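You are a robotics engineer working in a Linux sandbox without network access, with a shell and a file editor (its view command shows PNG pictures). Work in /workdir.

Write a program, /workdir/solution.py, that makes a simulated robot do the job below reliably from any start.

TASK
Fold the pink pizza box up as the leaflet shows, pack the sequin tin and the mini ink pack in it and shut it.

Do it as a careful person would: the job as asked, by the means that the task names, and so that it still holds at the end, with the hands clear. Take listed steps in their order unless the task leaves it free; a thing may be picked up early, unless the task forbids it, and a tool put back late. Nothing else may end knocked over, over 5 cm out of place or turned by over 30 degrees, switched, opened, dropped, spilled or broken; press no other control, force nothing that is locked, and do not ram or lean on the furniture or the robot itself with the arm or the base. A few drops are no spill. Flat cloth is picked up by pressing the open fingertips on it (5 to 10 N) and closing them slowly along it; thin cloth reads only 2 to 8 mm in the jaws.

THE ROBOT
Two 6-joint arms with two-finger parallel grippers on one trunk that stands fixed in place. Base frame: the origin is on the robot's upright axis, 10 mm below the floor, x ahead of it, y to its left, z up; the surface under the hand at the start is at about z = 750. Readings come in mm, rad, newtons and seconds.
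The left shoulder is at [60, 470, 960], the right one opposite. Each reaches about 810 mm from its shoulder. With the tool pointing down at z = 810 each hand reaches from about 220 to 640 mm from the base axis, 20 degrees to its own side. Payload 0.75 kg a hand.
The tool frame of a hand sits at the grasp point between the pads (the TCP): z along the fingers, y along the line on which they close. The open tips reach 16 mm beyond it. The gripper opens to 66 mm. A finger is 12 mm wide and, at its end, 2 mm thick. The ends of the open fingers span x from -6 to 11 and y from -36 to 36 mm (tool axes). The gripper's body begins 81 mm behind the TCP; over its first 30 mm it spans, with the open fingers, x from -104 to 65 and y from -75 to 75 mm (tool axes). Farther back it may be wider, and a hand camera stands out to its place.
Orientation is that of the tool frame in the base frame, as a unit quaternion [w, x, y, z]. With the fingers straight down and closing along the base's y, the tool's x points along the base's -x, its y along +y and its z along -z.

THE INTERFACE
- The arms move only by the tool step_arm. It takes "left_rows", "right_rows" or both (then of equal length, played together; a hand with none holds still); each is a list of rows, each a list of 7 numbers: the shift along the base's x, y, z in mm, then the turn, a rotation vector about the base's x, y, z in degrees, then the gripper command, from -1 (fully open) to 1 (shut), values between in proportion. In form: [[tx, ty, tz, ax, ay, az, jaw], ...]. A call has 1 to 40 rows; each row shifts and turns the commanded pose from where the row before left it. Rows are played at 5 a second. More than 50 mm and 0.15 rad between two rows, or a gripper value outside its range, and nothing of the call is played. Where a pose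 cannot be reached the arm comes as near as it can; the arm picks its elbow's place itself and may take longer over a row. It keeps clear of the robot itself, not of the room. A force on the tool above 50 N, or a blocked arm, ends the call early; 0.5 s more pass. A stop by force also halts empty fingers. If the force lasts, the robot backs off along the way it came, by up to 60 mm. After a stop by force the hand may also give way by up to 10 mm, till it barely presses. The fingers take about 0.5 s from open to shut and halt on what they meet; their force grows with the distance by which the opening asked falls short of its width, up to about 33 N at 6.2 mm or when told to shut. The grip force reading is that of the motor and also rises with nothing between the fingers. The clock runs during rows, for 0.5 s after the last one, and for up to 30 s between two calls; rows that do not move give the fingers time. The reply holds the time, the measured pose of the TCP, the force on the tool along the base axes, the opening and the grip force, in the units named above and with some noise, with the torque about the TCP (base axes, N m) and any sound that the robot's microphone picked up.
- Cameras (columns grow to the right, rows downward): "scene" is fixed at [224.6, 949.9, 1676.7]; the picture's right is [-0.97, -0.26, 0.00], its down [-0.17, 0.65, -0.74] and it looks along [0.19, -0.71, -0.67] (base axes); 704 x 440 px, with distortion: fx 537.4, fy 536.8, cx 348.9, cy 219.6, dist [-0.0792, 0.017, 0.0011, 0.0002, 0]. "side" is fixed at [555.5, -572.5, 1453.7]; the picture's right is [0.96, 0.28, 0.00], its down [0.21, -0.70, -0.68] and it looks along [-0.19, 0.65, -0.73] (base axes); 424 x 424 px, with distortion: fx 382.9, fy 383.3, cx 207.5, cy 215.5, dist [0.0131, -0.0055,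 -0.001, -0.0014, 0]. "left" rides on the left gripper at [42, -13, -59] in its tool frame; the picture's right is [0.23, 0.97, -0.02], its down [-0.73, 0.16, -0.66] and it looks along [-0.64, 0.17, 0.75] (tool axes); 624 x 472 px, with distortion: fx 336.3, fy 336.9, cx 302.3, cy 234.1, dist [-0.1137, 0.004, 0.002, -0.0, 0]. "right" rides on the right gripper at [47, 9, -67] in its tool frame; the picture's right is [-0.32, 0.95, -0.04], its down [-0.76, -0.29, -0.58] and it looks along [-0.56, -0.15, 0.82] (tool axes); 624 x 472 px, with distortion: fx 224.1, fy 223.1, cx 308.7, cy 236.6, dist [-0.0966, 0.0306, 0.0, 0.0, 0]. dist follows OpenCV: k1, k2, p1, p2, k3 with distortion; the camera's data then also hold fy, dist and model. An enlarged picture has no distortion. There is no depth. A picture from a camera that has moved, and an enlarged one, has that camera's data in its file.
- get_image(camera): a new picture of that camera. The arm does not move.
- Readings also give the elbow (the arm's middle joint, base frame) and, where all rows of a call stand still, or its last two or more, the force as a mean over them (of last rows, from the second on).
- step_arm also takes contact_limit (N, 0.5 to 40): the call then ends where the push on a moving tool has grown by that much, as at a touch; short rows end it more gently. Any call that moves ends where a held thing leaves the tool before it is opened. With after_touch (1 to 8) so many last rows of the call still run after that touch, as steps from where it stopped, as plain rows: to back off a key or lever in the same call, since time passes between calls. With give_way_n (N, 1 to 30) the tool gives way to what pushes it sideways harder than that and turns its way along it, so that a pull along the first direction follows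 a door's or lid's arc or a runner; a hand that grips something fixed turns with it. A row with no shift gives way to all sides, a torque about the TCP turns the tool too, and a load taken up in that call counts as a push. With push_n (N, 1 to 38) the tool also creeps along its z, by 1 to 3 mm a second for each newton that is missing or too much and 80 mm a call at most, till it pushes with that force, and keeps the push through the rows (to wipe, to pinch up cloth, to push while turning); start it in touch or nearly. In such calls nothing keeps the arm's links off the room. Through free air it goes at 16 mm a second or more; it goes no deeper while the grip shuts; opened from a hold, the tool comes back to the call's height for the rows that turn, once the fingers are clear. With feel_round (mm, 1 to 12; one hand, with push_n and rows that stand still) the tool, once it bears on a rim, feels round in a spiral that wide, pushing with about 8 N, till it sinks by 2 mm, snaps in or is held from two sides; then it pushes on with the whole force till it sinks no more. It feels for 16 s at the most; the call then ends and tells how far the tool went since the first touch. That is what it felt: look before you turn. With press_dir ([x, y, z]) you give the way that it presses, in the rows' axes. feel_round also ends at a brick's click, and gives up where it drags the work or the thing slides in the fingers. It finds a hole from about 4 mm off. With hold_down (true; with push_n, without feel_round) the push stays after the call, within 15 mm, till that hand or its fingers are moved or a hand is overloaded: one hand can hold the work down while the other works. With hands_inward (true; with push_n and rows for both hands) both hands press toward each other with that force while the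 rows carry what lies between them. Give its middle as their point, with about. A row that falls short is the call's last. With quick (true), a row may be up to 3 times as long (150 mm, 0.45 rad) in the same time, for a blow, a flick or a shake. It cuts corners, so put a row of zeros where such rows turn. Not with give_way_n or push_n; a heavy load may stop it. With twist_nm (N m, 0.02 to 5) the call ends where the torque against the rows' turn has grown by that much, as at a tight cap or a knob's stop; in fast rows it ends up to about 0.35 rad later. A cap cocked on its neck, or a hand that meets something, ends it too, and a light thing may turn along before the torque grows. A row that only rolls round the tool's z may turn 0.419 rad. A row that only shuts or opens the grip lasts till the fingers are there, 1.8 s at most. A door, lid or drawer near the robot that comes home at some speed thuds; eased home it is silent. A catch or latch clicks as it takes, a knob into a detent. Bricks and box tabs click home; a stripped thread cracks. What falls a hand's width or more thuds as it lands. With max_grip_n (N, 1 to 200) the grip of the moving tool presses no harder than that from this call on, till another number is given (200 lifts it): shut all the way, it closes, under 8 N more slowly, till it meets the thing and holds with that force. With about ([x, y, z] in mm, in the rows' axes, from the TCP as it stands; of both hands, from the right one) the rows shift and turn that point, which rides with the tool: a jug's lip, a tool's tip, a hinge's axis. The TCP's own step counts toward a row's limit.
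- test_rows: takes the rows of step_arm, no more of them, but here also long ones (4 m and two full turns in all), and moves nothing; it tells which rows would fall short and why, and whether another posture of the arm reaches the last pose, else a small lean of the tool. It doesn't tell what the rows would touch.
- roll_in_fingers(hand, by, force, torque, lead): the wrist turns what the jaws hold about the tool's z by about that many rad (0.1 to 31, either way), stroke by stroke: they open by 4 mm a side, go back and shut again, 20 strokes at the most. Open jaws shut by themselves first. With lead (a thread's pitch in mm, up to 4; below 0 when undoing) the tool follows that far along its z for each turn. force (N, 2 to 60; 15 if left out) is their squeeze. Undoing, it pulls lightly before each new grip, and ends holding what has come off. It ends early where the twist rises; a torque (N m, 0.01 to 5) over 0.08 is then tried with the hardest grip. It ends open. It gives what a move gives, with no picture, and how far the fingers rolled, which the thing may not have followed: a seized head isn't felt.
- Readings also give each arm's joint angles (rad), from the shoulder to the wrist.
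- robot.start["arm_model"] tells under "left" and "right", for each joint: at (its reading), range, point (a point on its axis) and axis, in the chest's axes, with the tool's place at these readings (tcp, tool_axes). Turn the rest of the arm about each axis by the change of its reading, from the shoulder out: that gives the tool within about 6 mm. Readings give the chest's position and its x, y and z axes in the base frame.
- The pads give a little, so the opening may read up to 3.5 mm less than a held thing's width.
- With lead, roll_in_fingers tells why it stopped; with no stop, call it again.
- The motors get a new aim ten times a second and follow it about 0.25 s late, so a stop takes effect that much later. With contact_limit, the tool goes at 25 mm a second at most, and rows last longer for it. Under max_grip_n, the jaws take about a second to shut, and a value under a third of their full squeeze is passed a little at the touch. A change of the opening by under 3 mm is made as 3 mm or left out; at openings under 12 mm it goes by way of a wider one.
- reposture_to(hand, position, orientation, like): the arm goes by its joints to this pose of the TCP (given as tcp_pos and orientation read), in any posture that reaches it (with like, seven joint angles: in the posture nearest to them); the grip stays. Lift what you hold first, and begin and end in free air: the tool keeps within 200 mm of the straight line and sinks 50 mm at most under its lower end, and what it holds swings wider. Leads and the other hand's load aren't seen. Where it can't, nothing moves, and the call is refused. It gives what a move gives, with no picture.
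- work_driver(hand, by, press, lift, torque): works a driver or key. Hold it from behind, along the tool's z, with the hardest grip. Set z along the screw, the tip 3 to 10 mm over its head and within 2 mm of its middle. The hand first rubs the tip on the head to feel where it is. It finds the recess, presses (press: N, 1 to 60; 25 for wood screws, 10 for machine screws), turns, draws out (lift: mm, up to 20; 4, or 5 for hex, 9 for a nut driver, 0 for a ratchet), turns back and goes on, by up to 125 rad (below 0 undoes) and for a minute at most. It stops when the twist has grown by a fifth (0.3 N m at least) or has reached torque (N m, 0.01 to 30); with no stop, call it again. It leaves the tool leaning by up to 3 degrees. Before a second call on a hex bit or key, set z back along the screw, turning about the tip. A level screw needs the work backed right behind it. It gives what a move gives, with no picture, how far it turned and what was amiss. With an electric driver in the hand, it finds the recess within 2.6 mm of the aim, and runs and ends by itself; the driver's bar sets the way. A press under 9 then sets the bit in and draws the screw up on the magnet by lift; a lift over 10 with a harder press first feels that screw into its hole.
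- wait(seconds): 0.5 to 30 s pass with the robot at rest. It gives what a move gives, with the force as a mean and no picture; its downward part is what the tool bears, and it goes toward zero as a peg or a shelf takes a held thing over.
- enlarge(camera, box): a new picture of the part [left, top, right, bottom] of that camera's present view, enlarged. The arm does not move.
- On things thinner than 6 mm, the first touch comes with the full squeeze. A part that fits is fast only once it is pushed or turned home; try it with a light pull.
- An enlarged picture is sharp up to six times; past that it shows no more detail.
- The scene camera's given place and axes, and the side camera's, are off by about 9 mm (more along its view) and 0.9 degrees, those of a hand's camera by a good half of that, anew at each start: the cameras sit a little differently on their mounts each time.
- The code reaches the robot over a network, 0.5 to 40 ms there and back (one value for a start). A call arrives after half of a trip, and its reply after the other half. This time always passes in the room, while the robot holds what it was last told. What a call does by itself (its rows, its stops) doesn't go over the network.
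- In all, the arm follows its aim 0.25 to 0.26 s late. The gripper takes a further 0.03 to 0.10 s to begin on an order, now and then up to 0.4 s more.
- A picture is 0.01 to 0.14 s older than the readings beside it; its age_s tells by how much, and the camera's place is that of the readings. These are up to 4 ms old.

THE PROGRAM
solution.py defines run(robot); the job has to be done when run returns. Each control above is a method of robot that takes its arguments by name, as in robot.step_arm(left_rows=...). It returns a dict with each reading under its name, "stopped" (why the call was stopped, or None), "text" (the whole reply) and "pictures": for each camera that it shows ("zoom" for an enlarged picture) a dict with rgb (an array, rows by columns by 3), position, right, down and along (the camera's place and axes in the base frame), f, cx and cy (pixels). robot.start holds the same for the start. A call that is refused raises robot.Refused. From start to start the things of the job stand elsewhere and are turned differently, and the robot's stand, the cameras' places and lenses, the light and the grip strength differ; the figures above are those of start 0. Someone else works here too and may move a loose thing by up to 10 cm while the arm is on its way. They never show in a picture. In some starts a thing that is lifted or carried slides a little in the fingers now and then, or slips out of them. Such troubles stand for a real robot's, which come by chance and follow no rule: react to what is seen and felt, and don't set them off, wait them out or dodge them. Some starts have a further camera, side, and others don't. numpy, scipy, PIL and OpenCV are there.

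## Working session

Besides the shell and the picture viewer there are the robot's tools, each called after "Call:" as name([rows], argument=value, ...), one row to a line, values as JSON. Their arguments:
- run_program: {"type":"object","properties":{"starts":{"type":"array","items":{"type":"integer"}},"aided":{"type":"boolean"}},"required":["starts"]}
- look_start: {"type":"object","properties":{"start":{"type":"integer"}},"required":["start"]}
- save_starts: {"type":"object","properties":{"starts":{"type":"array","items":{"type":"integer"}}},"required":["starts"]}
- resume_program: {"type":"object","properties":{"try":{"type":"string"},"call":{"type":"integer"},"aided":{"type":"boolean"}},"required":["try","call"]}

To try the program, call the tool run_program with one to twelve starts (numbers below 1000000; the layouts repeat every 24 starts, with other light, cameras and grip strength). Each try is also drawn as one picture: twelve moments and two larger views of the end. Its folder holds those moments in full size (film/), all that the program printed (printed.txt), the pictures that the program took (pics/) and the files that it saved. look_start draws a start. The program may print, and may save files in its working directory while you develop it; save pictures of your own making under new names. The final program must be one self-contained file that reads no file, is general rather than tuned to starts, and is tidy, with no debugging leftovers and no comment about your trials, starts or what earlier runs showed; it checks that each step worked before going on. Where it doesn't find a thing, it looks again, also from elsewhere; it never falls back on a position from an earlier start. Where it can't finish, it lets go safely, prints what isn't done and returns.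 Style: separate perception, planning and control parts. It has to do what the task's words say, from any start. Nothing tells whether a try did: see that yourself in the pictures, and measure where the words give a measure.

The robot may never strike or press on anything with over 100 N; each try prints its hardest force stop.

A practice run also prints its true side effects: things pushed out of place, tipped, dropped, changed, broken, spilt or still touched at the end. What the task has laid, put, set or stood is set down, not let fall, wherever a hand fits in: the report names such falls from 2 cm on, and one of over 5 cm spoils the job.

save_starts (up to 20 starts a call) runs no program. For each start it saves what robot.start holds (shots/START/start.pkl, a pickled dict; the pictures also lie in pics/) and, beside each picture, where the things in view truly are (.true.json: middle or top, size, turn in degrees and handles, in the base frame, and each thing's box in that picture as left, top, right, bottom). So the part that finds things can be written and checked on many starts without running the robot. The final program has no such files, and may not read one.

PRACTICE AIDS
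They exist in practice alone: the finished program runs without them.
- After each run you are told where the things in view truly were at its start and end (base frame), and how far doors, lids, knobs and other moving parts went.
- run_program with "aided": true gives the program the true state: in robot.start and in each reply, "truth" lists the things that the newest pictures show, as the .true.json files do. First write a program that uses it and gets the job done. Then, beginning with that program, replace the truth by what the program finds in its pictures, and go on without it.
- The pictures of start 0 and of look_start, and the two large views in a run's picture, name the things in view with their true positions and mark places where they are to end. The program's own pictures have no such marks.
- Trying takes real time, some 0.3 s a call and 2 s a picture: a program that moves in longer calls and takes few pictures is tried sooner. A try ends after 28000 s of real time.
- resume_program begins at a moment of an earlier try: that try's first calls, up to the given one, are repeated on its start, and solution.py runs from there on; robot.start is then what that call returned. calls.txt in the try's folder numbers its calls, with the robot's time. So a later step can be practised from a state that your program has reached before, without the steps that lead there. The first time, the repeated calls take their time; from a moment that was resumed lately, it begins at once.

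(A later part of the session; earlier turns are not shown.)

Call:
run_program(starts=[1,2,4,8,9,10,13,18], aided=true)

```text
start 1: the program ran to its end; ended at 1489 s after 670 calls; force stops 0; side effects: none; picture: runs/058_start1/film.png
truly, at the start (base frame, mm): pink pizza box middle [386.0, 236.0, 748.0], turned 30.0 degrees; sequin tin middle [458.0, -25.0, 764.0], turned 148.0 degrees; pink pizza box inside top [386.0, 237.0, 749.0], turned 30.0 degrees; mini ink pack middle [357.0, -21.0, 765.0], turned 96.0 degrees; pink pizza box back wall middle [340.0, 314.0, 748.0], turned to 0.0 degrees (shut 90.0, open 0.0); small project board middle [395.0, -15.0, 752.0], turned 92.0 degrees; pink pizza box left back ear middle [249.0, 260.0, 748.0], turned to 0.0 degrees (shut 90.0, open 0.0); pink pizza box lid middle [297.0, 389.0, 748.0], turned to -0.0 degrees (shut 90.0, open 0.0); pink pizza box right back ear middle [433.0, 367.0, 748.0], turned to -0.0 degrees (shut 90.0, open 0.0); pink pizza box left side middle [294.0, 182.0, 748.0], turned to 0.0 degrees (shut 90.0, open 0.0); pink pizza box left lid wing middle [211.0, 343.0, 748.0], turned to 0.0 degrees (shut 90.0, open 0.0); pink pizza box right side middle [479.0, 290.0, 748.0], turned to -0.0 degrees (shut 90.0, open 0.0); pink pizza box right lid wing middle [379.0, 441.0, 748.0], turned to -0.0 degrees (shut 90.0, open 0.0); pink pizza box front wall middle [432.0, 157.0, 748.0], turned to 0.0 degrees (shut 90.0, open 0.0); pink pizza box lid flap middle [255.0, 461.0, 748.0], turned to 0.0 degrees (shut 90.0, open 0.0); pink pizza box left front ear middle [340.0, 103.0, 748.0], turned to -0.0 degrees (shut 90.0, open 0.0)
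truly, at the end (base frame, mm): pink pizza box middle [290.0, 147.0, 748.0], turned -4.0 degrees; sequin tin middle [319.0, 155.0, 757.0], turned 143.0 degrees; pink pizza box inside top [290.0, 148.0, 749.0], turned -4.0 degrees; mini ink pack middle [258.0, 155.0, 757.0], turned 86.0 degrees; purple dotty washi roll middle [410.0, -336.0, 754.0], turned -27.0 degrees; teal dotty washi roll middle [508.0, -385.0, 754.0], turned -120.0 degrees; small project board middle [392.0, -18.0, 751.0], turned 92.0 degrees; pink pizza box right back ear middle [346.0, 206.0, 773.0], turned to 89.5 degrees (shut 90.0, open 0.0); pink pizza box back wall middle [294.0, 212.0, 774.0], turned to 87.8 degrees (shut 90.0, open 0.0); pizza box leaflet middle [627.0, 348.0, 880.0], turned -78.0 degrees; pink pizza box lid middle [290.0, 152.0, 797.0], turned to 95.0 degrees (shut 90.0, open 0.0); pink pizza box left back ear middle [240.0, 213.0, 774.0], turned to 89.5 degrees (shut 90.0, open 0.0); pink pizza box right lid wing middle [368.0, 145.0, 777.0], turned to 88.8 degrees (shut 90.0, open 0.0); keeper bar middle [609.0, -354.0, 752.0], turned -72.0 degrees; orange dotty washi roll middle [543.0, -472.0, 754.0], turned 162.0 degrees; pink pizza box right side middle [370.0, 142.0, 774.0], turned to 91.0 degrees (shut 90.0, open 0.0)
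truly, parts that move: pink pizza box back wall turns from 90 (shut) to 0 (open) degrees: 0 at the start, -1.3 to 90.5 on the way, 87.8 at the end; pink pizza box left back ear turns from 90 (shut) to 0 (open) degrees: 0 at the start, -0.4 to 146 on the way, 89.5 at the end; pink pizza box lid turns from 90 (shut) to 0 (open) degrees: -0 at the start, -11.3 to 95.1 on the way, 95 at the end; pink pizza box right back ear turns from 90 (shut) to 0 (open) degrees: -0 at the start, -0 to 146.4 on the way, 89.5 at the end; pink pizza box left side turns from 90 (shut) to 0 (open) degrees: 0 at the start, 0 to 135.7 on the way, 89.8 at the end; pink pizza box left lid wing turns from 90 (shut) to 0 (open) degrees: 0 at the start, 0 to 153.2 on the way, 88.4 at the end; pink pizza box right side turns from 90 (shut) to 0 (open) degrees: -0 at the start, -0 to 136.2 on the way, 91 at the end; pink pizza box right lid wing turns from 90 (shut) to 0 (open) degrees: -0 at the start, -0 to 153.3 on the way, 88.8 at the end
DONE

start 2: the program ran to its end; ended at 376 s after 246 calls; force stops 0; side effects: none; picture: runs/058_start2/film.png
truly, at the start (base frame, mm): pink pizza box middle [452.0, 291.0, 744.0], turned 126.0 degrees; sequin tin middle [396.0, -136.0, 760.0], turned 54.0 degrees; pink pizza box inside top [451.0, 291.0, 745.0], turned 126.0 degrees; mini ink pack middle [486.0, -98.0, 760.0], turned 29.0 degrees; pink pizza box right front ear middle [462.0, 432.0, 744.0], turned to -0.0 degrees (shut 90.0, open 0.0); pink pizza box right side middle [388.0, 378.0, 744.0], turned to -0.0 degrees (shut 90.0, open 0.0); iron stand base middle [504.0, -618.0, 794.0], turned -70.0 degrees; pink pizza box front wall middle [525.0, 345.0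, 744.0], turned to -0.0 degrees (shut 90.0, open 0.0); brass tube middle [508.0, -738.0, 775.0], turned -137.0 degrees; pink pizza box wall top middle [548.0, 362.0, 744.0], turned to 0.0 degrees (shut 90.0, open 0.0); pink dotty washi roll middle [449.0, -757.0, 750.0], turned 46.0 degrees; pink pizza box right back ear middle [316.0, 324.0, 744.0], turned to 0.0 degrees (shut 90.0, open 0.0); pink pizza box inner wall middle [570.0, 379.0, 744.0], turned to 0.0 degrees (shut 90.0, open 0.0); pink pizza box back wall middle [379.0, 238.0, 744.0], turned to -0.0 degrees (shut 90.0, open 0.0); pink pizza box left front ear middle [589.0, 260.0, 744.0], turned to -0.0 degrees (shut 90.0, open 0.0); pink pizza box left side middle [515.0, 205.0, 744.0], turned to -0.0 degrees (shut 90.0, open 0.0)
truly, at the end (base frame, mm): pink pizza box middle [467.0, 198.0, 744.0], turned 110.0 degrees; sequin tin middle [396.0, -136.0, 760.0], turned 54.0 degrees; pink pizza box inside top [466.0, 198.0, 745.0], turned 110.0 degrees; mini ink pack middle [486.0, -98.0, 760.0], turned 29.0 degrees; purple dotty washi roll middle [412.0, -372.0, 750.0], turned 14.0 degrees; pink pizza box right side middle [431.0, 299.0, 744.0], turned to 0.0 degrees (shut 90.0, open 0.0); pink pizza box right back ear middle [347.0, 268.0, 744.0], turned to 0.2 degrees (shut 90.0, open 0.0); small project board middle [438.0, -127.0, 748.0], turned -51.0 degrees; pink pizza box right front ear middle [517.0, 329.0, 744.0], turned to 0.1 degrees (shut 90.0, open 0.0); pink pizza box right lid wing middle [264.0, 228.0, 744.0], turned to 0.1 degrees (shut 90.0, open 0.0); pink pizza box back wall middle [382.0, 167.0, 744.0], turned to 0.0 degrees (shut 90.0, open 0.0); green dotty washi roll middle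 [474.0, -435.0, 750.0], turned -147.0 degrees; teal dotty washi roll middle [536.0, -348.0, 750.0], turned -135.0 degrees; pink pizza box lid middle [300.0, 138.0, 744.0], turned to -0.0 degrees (shut 90.0, open 0.0); pink pizza box front wall middle [553.0, 229.0, 744.0], turned to 0.0 degrees (shut 90.0, open 0.0); pink pizza box wall top middle [579.0, 238.0, 744.0], turned to 0.0 degrees (shut 90.0, open 0.0)
truly, parts that move: pink pizza box right front ear turns from 90 (shut) to 0 (open) degrees: -0 at the start, -0 to 0.1 on the way, 0.1 at the end; pink pizza box right side turns from 90 (shut) to 0 (open) degrees: -0 at the start, -0 to 0.1 on the way, 0 at the end; pink pizza box front wall turns from 90 (shut) to 0 (open) degrees: -0 at the start, -0 to -0 on the way, 0 at the end; pink pizza box wall top turns from 90 (shut) to 0 (open) degrees: 0 at the start, 0 to 0 on the way, 0 at the end; pink pizza box right back ear turns from 90 (shut) to 0 (open) degrees: 0 at the start, 0 to 0.2 on the way, 0.2 at the end; pink pizza box inner wall turns from 90 (shut) to 0 (open) degrees: 0 at the start, 0 to 0 on the way, -0 at the end; pink pizza box back wall turns from 90 (shut) to 0 (open) degrees: -0 at the start, -0 to -0 on the way, 0 at the end; pink pizza box left front ear turns from 90 (shut) to 0 (open) degrees: -0 at the start, -0 to -0 on the way, 0 at the end
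FAILED fold_side_walls the right side does not stay up

start 4: the program ran to its end; ended at 1487 s after 662 calls; force stops 0; side effects: none; picture: runs/058_start4/film.png
truly, at the start (base frame, mm): pink pizza box middle [402.0, 58.0, 750.0], turned 16.0 degrees; sequin tin middle [320.0, -190.0, 765.0], turned 168.0 degrees; pink pizza box inside top [402.0, 59.0, 751.0], turned 16.0 degrees; mini ink pack middle [387.0, -260.0, 766.0], turned 1.0 degrees; pink pizza box left back ear middle [274.0, 114.0, 750.0], turned to 0.0 degrees (shut 90.0, open 0.0); pink pizza box left side middle [299.0, 28.0, 750.0], turned to -0.0 degrees (shut 90.0, open 0.0); pink pizza box left lid wing middle [258.0, 204.0, 750.0], turned to 0.0 degrees (shut 90.0, open 0.0); pink pizza box back wall middle [377.0, 145.0, 750.0], turned to -0.0 degrees (shut 90.0, open 0.0); small project board middle [354.0, -245.0, 753.0], turned -153.0 degrees; pink pizza box left front ear middle [325.0, -60.0, 750.0], turned to -0.0 degrees (shut 90.0, open 0.0); pink pizza box lid middle [352.0, 228.0, 750.0], turned to 0.0 degrees (shut 90.0, open 0.0); pink pizza box front wall middle [428.0, -29.0, 750.0], turned to -0.0 degrees (shut 90.0, open 0.0); pink pizza box inner wall middle [443.0, -83.0, 750.0], turned to -0.0 degrees (shut 90.0, open 0.0); pink pizza box wall top middle [436.0, -57.0, 750.0], turned to -0.0 degrees (shut 90.0, open 0.0); pink pizza box lid flap middle [329.0, 308.0, 750.0], turned to 0.0 degrees (shut 90.0, open 0.0); pink pizza box right back ear middle [479.0, 174.0, 750.0], turned to 0.0 degrees (shut 90.0, open 0.0)
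truly, at the end (base frame, mm): pink pizza box middle [326.0, 140.0, 750.0], turned -6.0 degrees; sequin tin middle [361.0, 144.0, 759.0], turned 163.0 degrees; pink pizza box inside top [326.0, 142.0, 751.0], turned -6.0 degrees; mini ink pack middle [297.0, 148.0, 760.0], turned -97.0 degrees; small project board middle [354.0, -245.0, 753.0], turned -153.0 degrees; pink pizza box lid middle [327.0, 146.0, 799.0], turned to 95.0 degrees (shut 90.0, open 0.0); pink pizza box back wall middle [334.0, 206.0, 776.0], turned to 87.8 degrees (shut 90.0, open 0.0); pink pizza box left back ear middle [280.0, 208.0, 775.0], turned to 89.5 degrees (shut 90.0, open 0.0); pink pizza box right back ear middle [386.0, 196.0, 775.0], turned to 89.5 degrees (shut 90.0, open 0.0); pink pizza box left lid wing middle [250.0, 152.0, 779.0], turned to 90.4 degrees (shut 90.0, open 0.0); pink pizza box left side middle [246.0, 149.0, 776.0], turned to 89.8 degrees (shut 90.0, open 0.0); pink pizza box right lid wing middle [403.0, 135.0, 779.0], turned to 91.8 degrees (shut 90.0, open 0.0); pink pizza box wall top middle [319.0, 78.0, 801.0], turned to 95.6 degrees (shut 90.0, open 0.0); pink pizza box right side middle [407.0, 131.0, 776.0], turned to 90.4 degrees (shut 90.0, open 0.0); purple dotty washi roll middle [205.0, -533.0, 756.0], turned -57.0 degrees; pink pizza box lid flap middle [320.0, 85.0, 774.0], turned to 84.7 degrees (shut 90.0, open 0.0)
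truly, parts that move: pink pizza box left back ear turns from 90 (shut) to 0 (open) degrees: 0 at the start, 0 to 146.2 on the way, 89.5 at the end; pink pizza box left side turns from 90 (shut) to 0 (open) degrees: -0 at the start, -0 to 135.1 on the way, 89.8 at the end; pink pizza box left lid wing turns from 90 (shut) to 0 (open) degrees: 0 at the start, -0.7 to 151.5 on the way, 90.4 at the end; pink pizza box back wall turns from 90 (shut) to 0 (open) degrees: -0 at the start, -0.7 to 90.5 on the way, 87.8 at the end; pink pizza box left front ear turns from 90 (shut) to 0 (open) degrees: -0 at the start, -0.9 to 144.8 on the way, 89.6 at the end; pink pizza box lid turns from 90 (shut) to 0 (open) degrees: 0 at the start, -7.5 to 95 on the way, 95 at the end; pink pizza box front wall turns from 90 (shut) to 0 (open) degrees: -0 at the start, -2.5 to 90.6 on the way, 89.5 at the end; pink pizza box inner wall turns from 90 (shut) to 0 (open) degrees: -0 at the start, -0 to 141.4 on the way, 83.7 at the end
DONE

start 8: the program ran to its end; ended at 490 s after 328 calls; force stops 2, the hardest at 58 N; side effects: none; picture: runs/058_start8/film.png
truly, at the start (base frame, mm): pink pizza box middle [481.0, 96.0, 747.0], turned -20.0 degrees; sequin tin middle [405.0, -165.0, 762.0], turned -2.0 degrees; pink pizza box inside top [482.0, 97.0, 748.0], turned -20.0 degrees; mini ink pack middle [472.0, -229.0, 762.0], turned -143.0 degrees; small project board middle [449.0, -207.0, 750.0], turned -111.0 degrees; pink pizza box left side middle [381.0, 133.0, 747.0], turned to -0.0 degrees (shut 90.0, open 0.0); pink pizza box inner wall middle [430.0, -42.0, 747.0], turned to 0.0 degrees (shut 90.0, open 0.0); pink pizza box left back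 ear middle [413.0, 218.0, 747.0], turned to 0.0 degrees (shut 90.0, open 0.0); pink pizza box left front ear middle [349.0, 48.0, 747.0], turned to -0.0 degrees (shut 90.0, open 0.0); pink pizza box wall top middle [440.0, -16.0, 747.0], turned to -0.0 degrees (shut 90.0, open 0.0); pink pizza box front wall middle [450.0, 11.0, 747.0], turned to -0.0 degrees (shut 90.0, open 0.0); pink pizza box left lid wing middle [454.0, 300.0, 747.0], turned to 0.0 degrees (shut 90.0, open 0.0); pink pizza box back wall middle [513.0, 181.0, 747.0], turned to -0.0 degrees (shut 90.0, open 0.0); pink pizza box right front ear middle [549.0, -27.0, 747.0], turned to -0.0 degrees (shut 90.0, open 0.0); pink pizza box lid middle [543.0, 262.0, 747.0], turned to 0.0 degrees (shut 90.0, open 0.0); purple dotty washi roll middle [314.0, -520.0, 754.0], turned -11.0 degrees
truly, at the end (base frame, mm): pink pizza box middle [508.0, 302.0, 747.0], turned -5.0 degrees; sequin tin middle [405.0, -165.0, 762.0], turned -2.0 degrees; pink pizza box inside top [508.0, 303.0, 748.0], turned -5.0 degrees; mini ink pack middle [472.0, -229.0, 762.0], turned -143.0 degrees; pink pizza box left lid wing middle [428.0, 491.0, 747.0], turned to 0.1 degrees (shut 90.0, open 0.0); small project board middle [449.0, -207.0, 750.0], turned -111.0 degrees; pink pizza box lid middle [524.0, 479.0, 747.0], turned to -0.0 degrees (shut 90.0, open 0.0); pink pizza box left back ear middle [410.0, 401.0, 747.0], turned to 0.2 degrees (shut 90.0, open 0.0); pink pizza box lid flap middle [532.0, 561.0, 747.0], turned to 0.0 degrees (shut 90.0, open 0.0); pink pizza box back wall middle [516.0, 392.0, 747.0], turned to 0.0 degrees (shut 90.0, open 0.0); pink pizza box right lid wing middle [621.0, 473.0, 747.0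], turned to 0.0 degrees (shut 90.0, open 0.0); pink pizza box left side middle [402.0, 312.0, 747.0], turned to 0.0 degrees (shut 90.0, open 0.0); purple dotty washi roll middle [314.0, -520.0, 754.0], turned -11.0 degrees; pink pizza box right back ear middle [623.0, 382.0, 747.0], turned to 0.1 degrees (shut 90.0, open 0.0); teal dotty washi roll middle [405.0, -538.0, 754.0], turned -162.0 degrees; pink pizza box right side middle [615.0, 292.0, 747.0], turned to 0.1 degrees (shut 90.0, open 0.0)
truly, parts that move: pink pizza box left side turns from 90 (shut) to 0 (open) degrees: -0 at the start, -0 to 0.1 on the way, 0 at the end; pink pizza box inner wall turns from 90 (shut) to 0 (open) degrees: 0 at the start, 0 to 0 on the way, 0 at the end; pink pizza box left back ear turns from 90 (shut) to 0 (open) degrees: 0 at the start, 0 to 0.2 on the way, 0.2 at the end; pink pizza box left front ear turns from 90 (shut) to 0 (open) degrees: -0 at the start, -0 to 0.2 on the way, 0.1 at the end; pink pizza box wall top turns from 90 (shut) to 0 (open) degrees: -0 at the start, -0 to -0 on the way, 0 at the end; pink pizza box front wall turns from 90 (shut) to 0 (open) degrees: -0 at the start, -0 to -0 on the way, 0 at the end; pink pizza box left lid wing turns from 90 (shut) to 0 (open) degrees: 0 at the start, 0 to 0.1 on the way, 0.1 at the end; pink pizza box back wall turns from 90 (shut) to 0 (open) degrees: -0 at the start, -0 to -0 on the way, 0 at the end
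FAILED fold_side_walls the left side does not stay up

start 9: the program ran to its end; ended at 254 s after 178 calls; force stops 0; side effects: none; picture: runs/058_start9/film.png
truly, at the start (base frame, mm): pink pizza box middle [478.0, 149.0, 736.0], turned 30.0 degrees; sequin tin middle [359.0, -158.0, 751.0], turned 58.0 degrees; pink pizza box inside top [477.0, 150.0, 737.0], turned 30.0 degrees; mini ink pack middle [338.0, -232.0, 752.0], turned -20.0 degrees; small project board middle [352.0, -185.0, 739.0], turned -179.0 degrees; pink pizza box left back ear middle [340.0, 173.0, 736.0], turned to 0.0 degrees (shut 90.0, open 0.0); pink pizza box left side middle [385.0, 95.0, 736.0], turned to -0.0 degrees (shut 90.0, open 0.0); pink pizza box left lid wing middle [302.0, 257.0, 736.0], turned to 0.0 degrees (shut 90.0, open 0.0); pink pizza box back wall middle [432.0, 227.0, 736.0], turned to -0.0 degrees (shut 90.0, open 0.0); pink pizza box left front ear middle [431.0, 16.0, 736.0], turned to -0.0 degrees (shut 90.0, open 0.0); pink pizza box lid middle [388.0, 303.0, 736.0], turned to 0.0 degrees (shut 90.0, open 0.0); pink pizza box front wall middle [523.0, 71.0, 736.0], turned to -0.0 degrees (shut 90.0, open 0.0); pink pizza box wall top middle [537.0, 46.0, 736.0], turned to -0.0 degrees (shut 90.0, open 0.0); pink pizza box lid flap middle [346.0, 374.0, 736.0], turned to 0.0 degrees (shut 90.0, open 0.0); pink pizza box inner wall middle [552.0, 22.0, 736.0], turned to -0.0 degrees (shut 90.0, open 0.0); pink pizza box right back ear middle [524.0, 281.0, 736.0], turned to 0.0 degrees (shut 90.0, open 0.0)
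truly, at the end (base frame, mm): pink pizza box middle [478.0, 149.0, 736.0], turned 30.0 degrees; sequin tin middle [359.0, -158.0, 751.0], turned 58.0 degrees; pink pizza box inside top [477.0, 150.0, 737.0], turned 30.0 degrees; mini ink pack middle [338.0, -232.0, 752.0], turned -20.0 degrees; small project board middle [352.0, -185.0, 739.0], turned -179.0 degrees; pink pizza box lid flap middle [346.0, 374.0, 736.0], turned to 0.0 degrees (shut 90.0, open 0.0); purple dotty washi roll middle [372.0, -473.0, 743.0], turned -96.0 degrees; pink pizza box lid middle [388.0, 303.0, 736.0], turned to 0.0 degrees (shut 90.0, open 0.0); pink pizza box right lid wing middle [470.0, 354.0, 736.0], turned to 0.0 degrees (shut 90.0, open 0.0); teal dotty washi roll middle [444.0, -491.0, 743.0], turned -151.0 degrees; pink pizza box left lid wing middle [302.0, 257.0, 736.0], turned to 0.0 degrees (shut 90.0, open 0.0); keeper bar middle [510.0, -500.0, 741.0], turned -100.0 degrees; pink pizza box left front ear middle [431.0, 16.0, 736.0], turned to -0.0 degrees (shut 90.0, open 0.0); pink pizza box back wall middle [432.0, 227.0, 736.0], turned to -0.0 degrees (shut 90.0, open 0.0); pink pizza box right back ear middle [524.0, 281.0, 736.0], turned to 0.0 degrees (shut 90.0, open 0.0); pink pizza box left back ear middle [340.0, 173.0, 736.0], turned to 0.0 degrees (shut 90.0, open 0.0)
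truly, parts that move: pink pizza box left back ear turns from 90 (shut) to 0 (open) degrees: 0 at the start, 0 to 0 on the way, 0 at the end; pink pizza box left side turns from 90 (shut) to 0 (open) degrees: -0 at the start, -0 to -0 on the way, -0 at the end; pink pizza box left lid wing turns from 90 (shut) to 0 (open) degrees: 0 at the start, 0 to 0 on the way, 0 at the end; pink pizza box back wall turns from 90 (shut) to 0 (open) degrees: -0 at the start, -0 to -0 on the way, -0 at the end; pink pizza box left front ear turns from 90 (shut) to 0 (open) degrees: -0 at the start, -0 to -0 on the way, -0 at the end; pink pizza box lid turns from 90 (shut) to 0 (open) degrees: 0 at the start, 0 to 0 on the way, 0 at the end; pink pizza box front wall turns from 90 (shut) to 0 (open) degrees: -0 at the start, -0 to -0 on the way, -0 at the end; pink pizza box wall top turns from 90 (shut) to 0 (open) degrees: -0 at the start, -0 to -0 on the way, -0 at the end
FAILED survey the flat box was not found

start 10: the program ran to its end; ended at 1237 s after 630 calls; force stops 2, the hardest at 54 N; side effects: none; picture: runs/058_start10/film.png
truly, at the start (base frame, mm): pink pizza box middle [309.0, 173.0, 736.0], turned -6.0 degrees; sequin tin middle [311.0, -204.0, 751.0], turned 57.0 degrees; pink pizza box inside top [309.0, 174.0, 737.0], turned -6.0 degrees; mini ink pack middle [307.0, -111.0, 751.0], turned -144.0 degrees; small project board middle [307.0, -169.0, 739.0], turned -2.0 degrees; tea towel middle [587.0, -220.0, 762.0], its own corners [[568.0, -176.0, 740.0], [677.0, -195.0, 746.0], [690.0, -259.0, 819.0], [489.0, -322.0, 747.0]], 23% lying open; grey tub middle [584.0, -202.0, 775.0], turned -97.0 degrees; pink pizza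 box inner wall middle [295.0, 26.0, 736.0], turned to 0.0 degrees (shut 90.0, open 0.0); pink pizza box front wall middle [300.0, 82.0, 736.0], turned to -0.0 degrees (shut 90.0, open 0.0); pink pizza box wall top middle [297.0, 54.0, 736.0], turned to -0.0 degrees (shut 90.0, open 0.0); pink pizza box left front ear middle [194.0, 92.0, 736.0], turned to -0.0 degrees (shut 90.0, open 0.0); pink pizza box left side middle [202.0, 183.0, 736.0], turned to -0.0 degrees (shut 90.0, open 0.0); pink pizza box right front ear middle [406.0, 71.0, 736.0], turned to -0.0 degrees (shut 90.0, open 0.0); pink pizza box right side middle [415.0, 162.0, 736.0], turned to -0.0 degrees (shut 90.0, open 0.0); pink pizza box back wall middle [318.0, 263.0, 736.0], turned to -0.0 degrees (shut 90.0, open 0.0); teal dotty washi roll middle [323.0, -479.0, 742.0], turned -113.0 degrees
truly, at the end (base frame, mm): pink pizza box middle [335.0, 145.0, 736.0], turned 12.0 degrees; sequin tin middle [311.0, -204.0, 751.0], turned 57.0 degrees; pink pizza box inside top [335.0, 146.0, 737.0], turned 12.0 degrees; mini ink pack middle [307.0, -111.0, 751.0], turned -144.0 degrees; small project board middle [307.0, -169.0, 739.0], turned -2.0 degrees; pink pizza box right lid wing middle [393.0, 342.0, 736.0], turned to 1.0 degrees (shut 90.0, open 0.0); pink pizza box right back ear middle [378.0, 220.0, 765.0], turned to 85.7 degrees (shut 90.0, open 0.0); pink pizza box lid middle [298.0, 319.0, 736.0], turned to -0.5 degrees (shut 90.0, open 0.0); pink pizza box lid flap middle [281.0, 400.0, 736.0], turned to 0.6 degrees (shut 90.0, open 0.0); teal dotty washi roll middle [323.0, -479.0, 742.0], turned -113.0 degrees; purple dotty washi roll middle [185.0, -449.0, 742.0], turned -54.0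 degrees; pink pizza box back wall middle [316.0, 234.0, 736.0], turned to 0.4 degrees (shut 90.0, open 0.0); pink pizza box left back ear middle [263.0, 195.0, 768.0], turned to 86.5 degrees (shut 90.0, open 0.0); pink pizza box right side middle [418.0, 163.0, 762.0], turned to 81.7 degrees (shut 90.0, open 0.0); tea towel middle [591.0, -221.0, 761.0], its own corners [[573.0, -177.0, 740.0], [682.0, -198.0, 746.0], [693.0, -262.0, 819.0], [489.0, -321.0, 745.0]], 23% lying open; grey tub middle [588.0, -203.0, 775.0], turned -99.0 degrees
truly, parts that move: pink pizza box inner wall turns from 90 (shut) to 0 (open) degrees: 0 at the start, -1.3 to 117.8 on the way, 46.3 at the end; pink pizza box front wall turns from 90 (shut) to 0 (open) degrees: -0 at the start, -1.3 to 91.6 on the way, 51.1 at the end; pink pizza box wall top turns from 90 (shut) to 0 (open) degrees: -0 at the start, -31.6 to 17.4 on the way, -11.6 at the end; pink pizza box left front ear turns from 90 (shut) to 0 (open) degrees: -0 at the start, -0 to 142.9 on the way, 79.7 at the end; pink pizza box left side turns from 90 (shut) to 0 (open) degrees: -0 at the start, -0 to 134.8 on the way, 75.6 at the end; pink pizza box right front ear turns from 90 (shut) to 0 (open) degrees: -0 at the start, -1.1 to 149 on the way, 88.6 at the end; pink pizza box right side turns from 90 (shut) to 0 (open) degrees: -0 at the start, -0 to 136.7 on the way, 81.7 at the end; pink pizza box back wall turns from 90 (shut) to 0 (open) degrees: -0 at the start, -2 to 1.4 on the way, 0.4 at the end
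FAILED roll_inner_wall the inner wall does not click into its slots

start 13: the program ran to its end; ended at 684 s after 401 calls; force stops 0; side effects: none; picture: runs/058_start13/film.png
truly, at the start (base frame, mm): pink pizza box middle [347.0, 165.0, 744.0], turned 5.0 degrees; sequin tin middle [397.0, -33.0, 761.0], turned 95.0 degrees; pink pizza box inside top [347.0, 166.0, 745.0], turned 5.0 degrees; mini ink pack middle [448.0, -100.0, 760.0], turned -62.0 degrees; pink pizza box back wall middle [339.0, 255.0, 744.0], turned to 0.0 degrees (shut 90.0, open 0.0); pink pizza box right back ear middle [445.0, 264.0, 744.0], turned to 0.0 degrees (shut 90.0, open 0.0); pink pizza box right side middle [453.0, 174.0, 744.0], turned to 0.0 degrees (shut 90.0, open 0.0); pink pizza box lid middle [331.0, 342.0, 744.0], turned to 0.0 degrees (shut 90.0, open 0.0); pink pizza box left back ear middle [233.0, 245.0, 744.0], turned to -0.0 degrees (shut 90.0, open 0.0); pink pizza box left side middle [240.0, 155.0, 744.0], turned to -0.0 degrees (shut 90.0, open 0.0); pink pizza box front wall middle [355.0, 74.0, 744.0], turned to 0.0 degrees (shut 90.0, open 0.0); pink pizza box right lid wing middle [428.0, 354.0, 744.0], turned to 0.0 degrees (shut 90.0, open 0.0); small project board middle [431.0, -85.0, 748.0], turned -137.0 degrees; pink pizza box right front ear middle [461.0, 83.0, 744.0], turned to -0.0 degrees (shut 90.0, open 0.0); pink pizza box wall top middle [357.0, 46.0, 744.0], turned to -0.1 degrees (shut 90.0, open 0.0); pink pizza box inner wall middle [360.0, 18.0, 744.0], turned to -0.1 degrees (shut 90.0, open 0.0)
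truly, at the end (base frame, mm): pink pizza box middle [445.0, 246.0, 744.0], turned 22.0 degrees; sequin tin middle [392.0, -36.0, 759.0], turned 96.0 degrees; pink pizza box inside top [444.0, 247.0, 745.0], turned 22.0 degrees; mini ink pack middle [445.0, -102.0, 759.0], turned -61.0 degrees; purple dotty washi roll middle [448.0, -379.0, 750.0], turned -11.0 degrees; pink pizza box lid middle [379.0, 411.0, 744.0], turned to -0.1 degrees (shut 90.0, open 0.0); pink pizza box right back ear middle [491.0, 361.0, 769.0], turned to 0.0 degrees (shut 90.0, open 0.0); pink pizza box lid flap middle [348.0, 488.0, 744.0], turned to 0.0 degrees (shut 90.0, open 0.0); pink pizza box right lid wing middle [468.0, 450.0, 744.0], turned to 0.0 degrees (shut 90.0, open 0.0); small project board middle [428.0, -88.0, 747.0], turned -136.0 degrees; pink pizza box back wall middle [411.0, 330.0, 744.0], turned to 0.0 degrees (shut 90.0, open 0.0); pink pizza box left lid wing middle [288.0, 378.0, 744.0], turned to 0.7 degrees (shut 90.0, open 0.0); pizza box leaflet middle [627.0, 345.0, 875.0], turned -78.0 degrees; pink pizza box left back ear middle [313.0, 290.0, 748.0], turned to 0.2 degrees (shut 90.0, open 0.0); pink pizza box right side middle [524.0, 277.0, 769.0], turned to 79.8 degrees (shut 90.0, open 0.0); teal dotty washi roll middle [550.0, -425.0, 750.0], turned -121.0 degrees
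truly, parts that move: pink pizza box back wall turns from 90 (shut) to 0 (open) degrees: 0 at the start, -0.9 to 0.6 on the way, 0 at the end; pink pizza box right back ear turns from 90 (shut) to 0 (open) degrees: 0 at the start, 0 to 0 on the way, 0 at the end; pink pizza box right side turns from 90 (shut) to 0 (open) degrees: 0 at the start, 0 to 135.7 on the way, 79.8 at the end; pink pizza box lid turns from 90 (shut) to 0 (open) degrees: 0 at the start, -0.1 to 0.1 on the way, -0.1 at the end; pink pizza box left back ear turns from 90 (shut) to 0 (open) degrees: -0 at the start, -0 to 0.2 on the way, 0.2 at the end; pink pizza box left side turns from 90 (shut) to 0 (open) degrees: -0 at the start, -0 to 43.2 on the way, 8.6 at the end; pink pizza box front wall turns from 90 (shut) to 0 (open) degrees: 0 at the start, 0 to 0.7 on the way, 0.2 at the end; pink pizza box right lid wing turns from 90 (shut) to 0 (open) degrees: 0 at the start, 0 to 0 on the way, 0 at the end
FAILED fold_side_walls the left side does not stay up

start 18: the program ran to its end; ended at 417 s after 233 calls; force stops 0; side effects: none; picture: runs/058_start18/film.png
truly, at the start (base frame, mm): pink pizza box middle [453.0, -5.0, 746.0], turned 5.0 degrees; sequin tin middle [440.0, -311.0, 762.0], turned -104.0 degrees; pink pizza box inside top [453.0, -4.0, 747.0], turned 5.0 degrees; mini ink pack middle [393.0, -227.0, 763.0], turned -105.0 degrees; pink pizza box left side middle [346.0, -15.0, 746.0], turned to 0.0 degrees (shut 90.0, open 0.0); pink pizza box left back ear middle [338.0, 75.0, 746.0], turned to 0.0 degrees (shut 90.0, open 0.0); pink pizza box back wall middle [445.0, 85.0, 746.0], turned to 0.0 degrees (shut 90.0, open 0.0); pink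 pizza box left front ear middle [355.0, -106.0, 746.0], turned to -0.0 degrees (shut 90.0, open 0.0); pink pizza box left lid wing middle [340.0, 166.0, 746.0], turned to 0.0 degrees (shut 90.0, open 0.0); pink pizza box front wall middle [461.0, -96.0, 746.0], turned to -0.0 degrees (shut 90.0, open 0.0); pink pizza box lid middle [437.0, 172.0, 746.0], turned to -0.0 degrees (shut 90.0, open 0.0); pink pizza box wall top middle [463.0, -124.0, 746.0], turned to -0.0 degrees (shut 90.0, open 0.0); pink pizza box right side middle [559.0, 4.0, 746.0], turned to -0.0 degrees (shut 90.0, open 0.0); pink pizza box inner wall middle [466.0, -152.0, 746.0], turned to 0.0 degrees (shut 90.0, open 0.0); pink pizza box right back ear middle [551.0, 94.0, 746.0], turned to -0.0 degrees (shut 90.0, open 0.0); small project board middle [415.0, -263.0, 750.0], turned 30.0 degrees
truly, at the end (base frame, mm): pink pizza box middle [476.0, 179.0, 746.0], turned 27.0 degrees; sequin tin middle [436.0, -314.0, 762.0], turned -104.0 degrees; pink pizza box inside top [476.0, 180.0, 747.0], turned 27.0 degrees; mini ink pack middle [390.0, -229.0, 761.0], turned -105.0 degrees; small project board middle [411.0, -266.0, 749.0], turned 30.0 degrees; pink pizza box lid middle [395.0, 337.0, 746.0], turned to 0.0 degrees (shut 90.0, open 0.0); pink pizza box left back ear middle [359.0, 220.0, 771.0], turned to -0.2 degrees (shut 90.0, open 0.0); pink pizza box right back ear middle [527.0, 306.0, 759.0], turned to 0.2 degrees (shut 90.0, open 0.0); pink pizza box back wall middle [435.0, 260.0, 746.0], turned to -0.0 degrees (shut 90.0, open 0.0); pink pizza box right lid wing middle [480.0, 384.0, 746.0], turned to 0.8 degrees (shut 90.0, open 0.0); pink pizza box lid flap middle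 [357.0, 411.0, 746.0], turned to 0.0 degrees (shut 90.0, open 0.0); pink pizza box left lid wing middle [307.0, 296.0, 746.0], turned to 0.0 degrees (shut 90.0, open 0.0); pink pizza box left side middle [400.0, 140.0, 772.0], turned to 79.7 degrees (shut 90.0, open 0.0); pink pizza box right side middle [568.0, 226.0, 759.0], turned to 29.5 degrees (shut 90.0, open 0.0); pink pizza box left front ear middle [442.0, 58.0, 771.0], turned to -0.3 degrees (shut 90.0, open 0.0); pink pizza box right front ear middle [610.0, 145.0, 759.0], turned to 0.7 degrees (shut 90.0, open 0.0)
truly, parts that move: pink pizza box left side turns from 90 (shut) to 0 (open) degrees: 0 at the start, 0 to 135.6 on the way, 79.7 at the end; pink pizza box left back ear turns from 90 (shut) to 0 (open) degrees: 0 at the start, -0.2 to 0.1 on the way, -0.2 at the end; pink pizza box back wall turns from 90 (shut) to 0 (open) degrees: 0 at the start, -0.9 to 0.2 on the way, -0 at the end; pink pizza box left front ear turns from 90 (shut) to 0 (open) degrees: -0 at the start, -0.3 to -0 on the way, -0.3 at the end; pink pizza box left lid wing turns from 90 (shut) to 0 (open) degrees: 0 at the start, 0 to 0 on the way, 0 at the end; pink pizza box front wall turns from 90 (shut) to 0 (open) degrees: -0 at the start, -0 to 0.9 on the way, 0.1 at the end; pink pizza box lid turns from 90 (shut) to 0 (open) degrees: -0 at the start, -0.2 to 0.1 on the way, 0 at the end; pink pizza box wall top turns from 90 (shut) to 0 (open) degrees: -0 at the start, -0 to -0 on the way, 0 at the end
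FAILED fold_side_walls the right side does not stay up
```

```bash
cd /workdir; for s in 2 8 ; do echo "=== $s"; cut -c1-220 runs/058_start$s/dev.txt; done
```

```text
=== 2
68  item ST [0.85, 0.84] err 3.8 2.3 -1.1 w-1.0 in box -309 296 23
68  item MIP [0.89, 0.8] err 3.9 3.6 -1.1 w0.8 in box -332 200 23
[69 survey done]
78 pinch e 2 0 -1 F24 w45.1/5 B 455 284 125 
79 half e 2 -0 -2 F22 w41.0/0 B 454 285 125 
86  look q0.82 2s B 461 278 125  | err  
95 pinch e 4 2 -0 F33 w44.3/4 B 460 270 123 
96 half e 2 2 -2 F29 w40.2/0 B 460 270 123 
103  look q0.79 2s B 468 263 123  | err  
112 pinch e 1 1 -0 F30 w46.2/7 B 470 255 122 
113 half e 0 1 -2 F27 w41.9/0 B 469 255 121 
120  look q0.81 1s B 476 250 121  | err  
129 pinch e 2 2 -0 F29 w44.8/4 B 476 241 120 
130 half e 1 1 -2 F23 w41.6/0 B 476 241 120 
137  look q0.78 2s B 482 234 120  | err  
146 pinch e 3 4 -0 F29 w45.1/4 B 479 224 118 
147 half e 2 4 -2 F32 w41.0/0 B 479 224 118 
154  look q0.76 1s B 485 218 118  | err  
163 pinch e 3 1 -1 F33 w46.2/7 B 486 211 116 
164 half e 2 1 -2 F28 w41.6/0 B 486 211 116 
171  look q0.77 1s B 490 205 115  | err  
  move to 470 240 115
183  look q0.73 1s B 476 229 115  | err  
192 pinch e 1 1 -0 F27 w45.6/7 B 475 220 113 
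193 half e 1 0 -1 F20 w41.6/0 B 475 220 113 
200  look q0.75 1s B 480 213 113  | err  
209 pinch e 3 1 -0 F34 w45.9/5 B 480 205 111 
210 half e 3 0 -2 F29 w41.6/0 B 479 205 111 
217  look q0.74 1s B 484 200 111  | err  
  move to 458 220 112
229  look q0.72 1s B 464 213 112  | err x+2 
238 pinch e 1 1 -0 F31 w45.1/5 B 463 204 110 
239 half e 0 1 -1 F26 w41.3/0 B 463 204 110 
246  look q0.72 1s B 467 198 110  | err  
FAILED fold_side_walls the right side does not stay up
=== 8
72  item ST [0.75, 0.76, 0.74, 0.79] err 2.4 0.4 0.0 w-2.0 in box 20 -270 24
72  item MIP [0.78, 0.8, 0.74, 0.77] err 2.5 0.5 1.2 w0.0 in box 104 -307 23
[73 survey done]
  move to 458 240 -36
85  look q0.81 1s B 466 211 -31  | err  
94 pinch e 3 -0 -0 F24 w44.5/5 B 473 207 -31 
95 half e 2 0 -1 F23 w42.0/0 B 473 207 -31 
102  look q0.85 1s B 482 204 -29  | err  
  move to 458 240 -36
114  look q0.89 1s B 472 225 -31  | err  
  move to 446 240 -46
126  look q0.94 1s B 468 230 -31  | err  
  move to 446 240 -47
138  look q0.85 1s B 467 231 -31  | err  
  move to 446 240 -47
150  look q0.79 1s B 467 231 -32  | err  
159 pinch e 4 0 0 F27 w45.0/5 B 473 229 -31 
160 half e 3 0 -1 F30 w41.5/0 B 473 229 -31 
Trying again: stopped in row 2 (left hand): the force on the tool passed its limit at 56 N (the readings are from after the stop); the commanded pose is now the measured one
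172  look q0.71 2s B 479 231 -28  | err LS+5 
181 pinch e 2 -1 -0 F30 w45.0/5 B 489 230 -27 
182 half e 1 -1 -2 F25 w42.0/0 B 489 230 -27 
189  look q0.69 1s B 499 229 -25  | err LS+6 
  move to 482 300 -16
201  look q0.60 1s B 485 285 -20  | err LS+11 
210 pinch e 3 -1 -0 F23 w44.0/4 B 492 283 -20 
211 half e 3 -1 -2 F23 w41.2/0 B 492 283 -20 
218  look q0.66 1s B 500 282 -18  | err LS+10 
227 pinch e 4 -2 -0 F28 w44.0/6 B 505 280 -18 
228 half e 3 -2 -2 F31 w40.2/0 B 505 280 -18 
235  look q0.62 1s B 505 280 -18  | err x-2 LS+6 
242 pinch e 2 -1 -0 F30 w50.2/6 B 517 279 -16 
243 half e 1 -1 -1 F28 w47.5/0 B 517 279 -16 
250  look q0.65 1s B 525 280 -14  | err LS+5 
  move to 482 300 -14
262  look q0.66 1s B 492 296 -14  | err x-2 LS+5 
271 pinch e 2 -2 -0 F25 w44.2/4 B 501 295 -13 
272 half e 2 -1 -1 F22 w41.8/0 B 501 295 -13 
279  look q0.60 1s B 509 295 -12  | err x-4 LS+4 
288 pinch e 6 -1 -0 F28 w44.5/5 B 514 294 -12 
289 half e 5 -1 -2 F30 w41.0/0 B 514 294 -12 
296  look q0.66 1s B 526 296 -8  | err  
  move to 482 300 -8
308  look q0.59 1s B 494 299 -8  | err x-3 
315 pinch e 2 -3 -0 F32 w51.2/6 B 506 302 -5 
316 half e 2 -2 -1 F31 w47.8/0 B 506 302 -5 
Trying again: stopped in row 2 (left hand): the force on the tool passed its limit at 58 N (the readings are from after the stop); the commanded pose is now the measured one
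328  look q0.81 1s B 508 302 -5  | err  
FAILED fold_side_walls the left side does not stay up
```

```bash
cd /workdir && cat src/c_control.py
```

```text
from a_geometry import *
# ======================================================================================
# Control
# ======================================================================================

OPEN, SHUT = 66, 0
JOINT_STIFFNESS = np.array([150, 210, 220, 50, 60, 20.])


class Trouble(Exception):
    """A step could not be done as planned."""


class Way:
    """A waypoint: the hand's pose, its opening, and a downward push at `at` along the tool's y."""

    def __init__(self, T, jaw=None, push=0, at=0, speed=25, spin=6):
        self.T, self.jaw, self.push, self.at, self.speed, self.spin = T, jaw, push, at, speed, spin


class Arm:
    """Turns true poses into rows that make up for the arm's zero errors, sag and friction."""

    def __init__(self, hand):
        self.hand = hand
        self.zero_error, self.footing = np.zeros(6), np.eye(4)
        self.jaw = OPEN
        self.trim = np.zeros(6)
        self.command = self.aim = self.heading = self.torque = None

    def restart(self, command, joints):
        self.command, self.aim = command, joints
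        self.heading, self.torque, self.trim = np.zeros((3, 6))

    def pose_at(self, joints):
        return self.footing @ forward(self.hand, joints + self.zero_error)

    @property
    def target(self):
        return self.pose_at(self.aim)

    def joints_at(self, T):
        """The joint readings at which the hand truly has these poses."""
        return inverse(self.hand, inv(self.footing) @ T) - self.zero_error

    def solve(self, T):
        q = self.joints_at(T)
        return q if np.all((q > JOINT_LOW) & (q < JOINT_HIGH)) else None

    def above(self, T, height):
        """The pose raised to this height, and drawn in as far as the arm's reach needs."""
        raised = shift(z=max(0, height - T[2, 3])) @ T
        inward = unit((SHOULDER[self.hand] - T[:3, 3]) * [1, 1, 0])
        poses = (shift(*inward * way) @ raised for way in range(0, 100, 5))
        return next((T for T in poses if self.solve(T) is not None), raised)

    def command_before(self, rows):
        T = self.command
        for row in rows[::-1]:
            T = pose(exp(-np.radians(row[3:6])) @ T[:3, :3], T[:3, 3] - row[:3])
        return T

    def rows_to_joints(self, q, push=0, at=0):
        T, points, axes = arm_chain(self.hand, q)
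        torque = np.cross(axes, apply(T, at * Y) - points) @ (-push * Z) / 1000
        change = q - self.aim + (torque - self.torque) / JOINT_STIFFNESS
        self.heading = np.clip(self.heading + change / np.radians(0.06), -1, 1)
        self.aim, self.torque = q, torque
        g = gravity_torques(self.hand, q)
        friction = np.radians([0.18, 0.41 + 0.115 * abs(g[1] - torque[1]), 0.5, 0.17, 0.28, 0.19])
        sag = np.radians([0, 0.17 + 0.18 * g[1], 0.42, 0.8 * g[3], 0.4 * g[4] - 0.06, 0])
        lead = self.trim - sag + friction * self.heading + torque / JOINT_STIFFNESS
        command = forward(self.hand, q + lead) @ inv(TCP_TO_TIP)
        step, rotation = difference(self.command, command)
        self.command = command
        n = int(max(np.linalg.norm(step) / 49, np.linalg.norm(rotation) / 0.148)) + 1
        return [[*map(float, np.r_[step, np.degrees(rotation)] / n), float(1 - 2 * self.jaw / OPEN)]] * n

    def rows_along(self, ways):
        """Rows for straight moves through the waypoints."""
        here, plan = self.target, []
        for way in ways:
            step, rotation = difference(here, way.T)
            n = int(max(np.linalg.norm(step) / way.speed, np.degrees(np.linalg.norm(rotation)) / way.spin)) + 1
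            for t in np.arange(1, n + 1) / n:
                q = self.solve(pose(exp(rotation * t) @ here[:3, :3], here[:3, 3] + step * t))
                if q is None or np.abs(q - (plan[-1][0] if plan else self.aim)).max() > 1:
                    raise Trouble(f'the {self.hand} arm cannot reach {np.round(way.T[:3, 3])}')
                plan.append((q, way))
            here = way.T
        rows = []
        for q, way in plan:
            self.jaw = self.jaw if way.jaw is None else way.jaw
            rows += self.rows_to_joints(q, way.push, way.at)
        return rows

    def rows_swinging(self, T):
        """Rows for a straight move in free air in which the wrist's joints turn evenly."""
        start, end, here = self.aim, self.solve(T), self.target
        if end is None:
            raise Trouble(f'the {self.hand} arm cannot reach {np.round(T[:3, 3])}')
        step = T[:3, 3] - here[:3, 3]
        n = int(max(np.linalg.norm(step) / 28, np.abs(end - start).max() / 0.12)) + 1
        rows = []
        for t in np.arange(1, n + 1) / n:
            even = start + (end - start) * t
            q = self.solve(pose(self.pose_at(even)[:3, :3], here[:3, 3] + step * t))
            rows += self.rows_to_joints(even if q is None or np.abs(q - even).max() > 0.6 else q)
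        return rows


def padded(rows):
    """The hands' rows at equal length: the hand that is done first holds still."""
    count = max(map(len, rows.values()))
    return {hand: r + [[0.] * 6 + r[-1][6:]] * (count - len(r)) for hand, r in rows.items()}


class Rig:
    """The robot's two arms."""

    def __init__(self, robot):
        self.robot, self.reply = robot, robot.start
        self.arms = {hand: Arm(hand) for hand in SHOULDER}
        self.clicks = 0

    def joints(self, hand):
        return read_joints(self.reply, hand)

    def where(self, hand):
        return self.arms[hand].pose_at(self.joints(hand))

    def target(self, hand):
        return self.arms[hand].target

    def width(self, hand):
        return self.reply[hand + '_grip_width']

    def squeeze(self, hand):
        return self.reply[hand + '_grip_force']

    def adopt(self, calibration):
        for hand, arm in self.arms.items():
            arm.zero_error, arm.footing = calibration.zero_error(hand), calibration.footing(hand)

    def order(self, hand, T):
        """Gives the arm an absolute command, from which rows can be reckoned."""
        x, y, z, w = Rotation.from_matrix(T[:3, :3]).as_quat().tolist()
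        self.reply = self.robot.reposture_to(hand=hand, position=T[:3, 3].tolist(), orientation=[w, x, y, z],
                                             like=self.reply[hand + '_joint angles'])

    def anchor(self, hand):
        T = shift(z=15) @ read_tcp(self.reply, hand)
        self.order(hand, T)
        self.arms[hand].restart(T, self.joints(hand))

    def play(self, rows, carrying=False, **options):
        """Plays rows of one or both hands.

        Card that is being folded may lose touch with a finger, which stops the call. The rows then go on.
        """
        rows, done = padded(rows), 0
        while done < max(map(len, rows.values())):
            self.reply = self.robot.step_arm(**{hand + '_rows': r[done:done + 40] for hand, r in rows.items()}, **options)
            self.clicks += str(self.reply.get('heard')).count('click')
            fault = self.reply['stopped'] or next((key for key in self.reply if 'out of reach' in key), None)
            lost = fault and not carrying and re.search(r'row (\d+).*left the tool', fault)
            done += int(lost.group(1)) if lost else 40
            for hand, arm in self.arms.items():
                if hand in rows and lost:
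                    print('LOST', TAP.n, fault)
                    self.order(hand, arm.command_before(rows[hand][done:]))
                elif hand in rows and fault:
                    arm.restart(read_tcp(self.reply, hand), self.joints(hand))
            if fault and not lost:
                raise Trouble(fault)

    def move(self, hand, *ways, **options):
        self.play({hand: self.arms[hand].rows_along(ways)}, **options)

    def hover(self, hand, T, height, jaw):
        """Goes up to at least this height and over to above the pose."""
        arm = self.arms[hand]
        if arm.target[2, 3] < height - 1:
            self.move(hand, Way(arm.above(arm.target, height)))
        arm.jaw = jaw
        self.play({hand: arm.rows_swinging(arm.above(T, height))})

    def descend(self, hand, T):
        drop = self.target(hand)[2, 3] - T[2, 3]
        if drop > 0.5:
            self.move(hand, *(Way(shift(z=min(z, drop)) @ T) for z in (50, 12)), Way(T, speed=6))

    def travel(self, hand, T, height, jaw):
        self.hover(hand, T, height, jaw)
        self.descend(hand, T)

    def grip(self, hand, jaw, **options):
        self.arms[hand].jaw = jaw
        self.play({hand: [[0.] * 6 + [float(1 - 2 * jaw / OPEN)]] * 2}, **options)

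    def pause(self, hand):
        self.grip(hand, self.arms[hand].jaw)

    def pinch(self, hand):
        """Narrows the jaws till they squeeze lightly. They cannot move by less than 3 mm."""
        for step in (4, 3.1, 3.1):
            self.grip(hand, self.arms[hand].jaw - step)
            if self.squeeze(hand) > 5.5:
                break

    def let_go(self, hand):
        """After a stop: opens, and backs out along the fingers and upward."""
        arm = self.arms[hand]
        with suppress(Trouble):
            self.move(hand, Way(shift(z=2) @ arm.target))
        with suppress(Trouble):
            self.grip(hand, min(OPEN, max(arm.jaw, self.width(hand) + 18)), max_grip_n=200)
        with suppress(Trouble):
            self.move(hand, Way(arm.above(arm.target @ shift(z=-40), arm.target[2, 3] + 60), speed=10))

    def wait(self, seconds):
        self.reply = self.robot.wait(seconds=seconds)

    def trim(self, hand):
        """In free air: learns by how much the joints miss their aim."""
        arm = self.arms[hand]
        arm.trim = np.clip(arm.trim + 0.8 * (arm.aim - self.joints(hand)), -0.01, 0.01)

    def follow(self, hand, ways, force=6):
        """Goes from waypoint to waypoint, and makes up for the give of the arm up to about this force."""
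        arm = self.arms[hand]
        limit = force * np.array([0.6, 0.6, 0.4, 0.2, 0.2, 0.03]) / JOINT_STIFFNESS
        for way in ways:
            self.move(hand, way)
            arm.trim = np.clip(arm.trim + 0.6 * (arm.aim - self.joints(hand)), -limit, limit)
        arm.trim = np.zeros(6)

    def move_both(self, left, right):
        """Both hands pass their waypoints in step."""
        rows = {LEFT: [], RIGHT: []}
        for ways in zip(left, right):
            for hand, part in padded({h: self.arms[h].rows_along([way]) for h, way in zip(rows, ways)}).items():
                rows[hand] += part
        self.play(rows)
```

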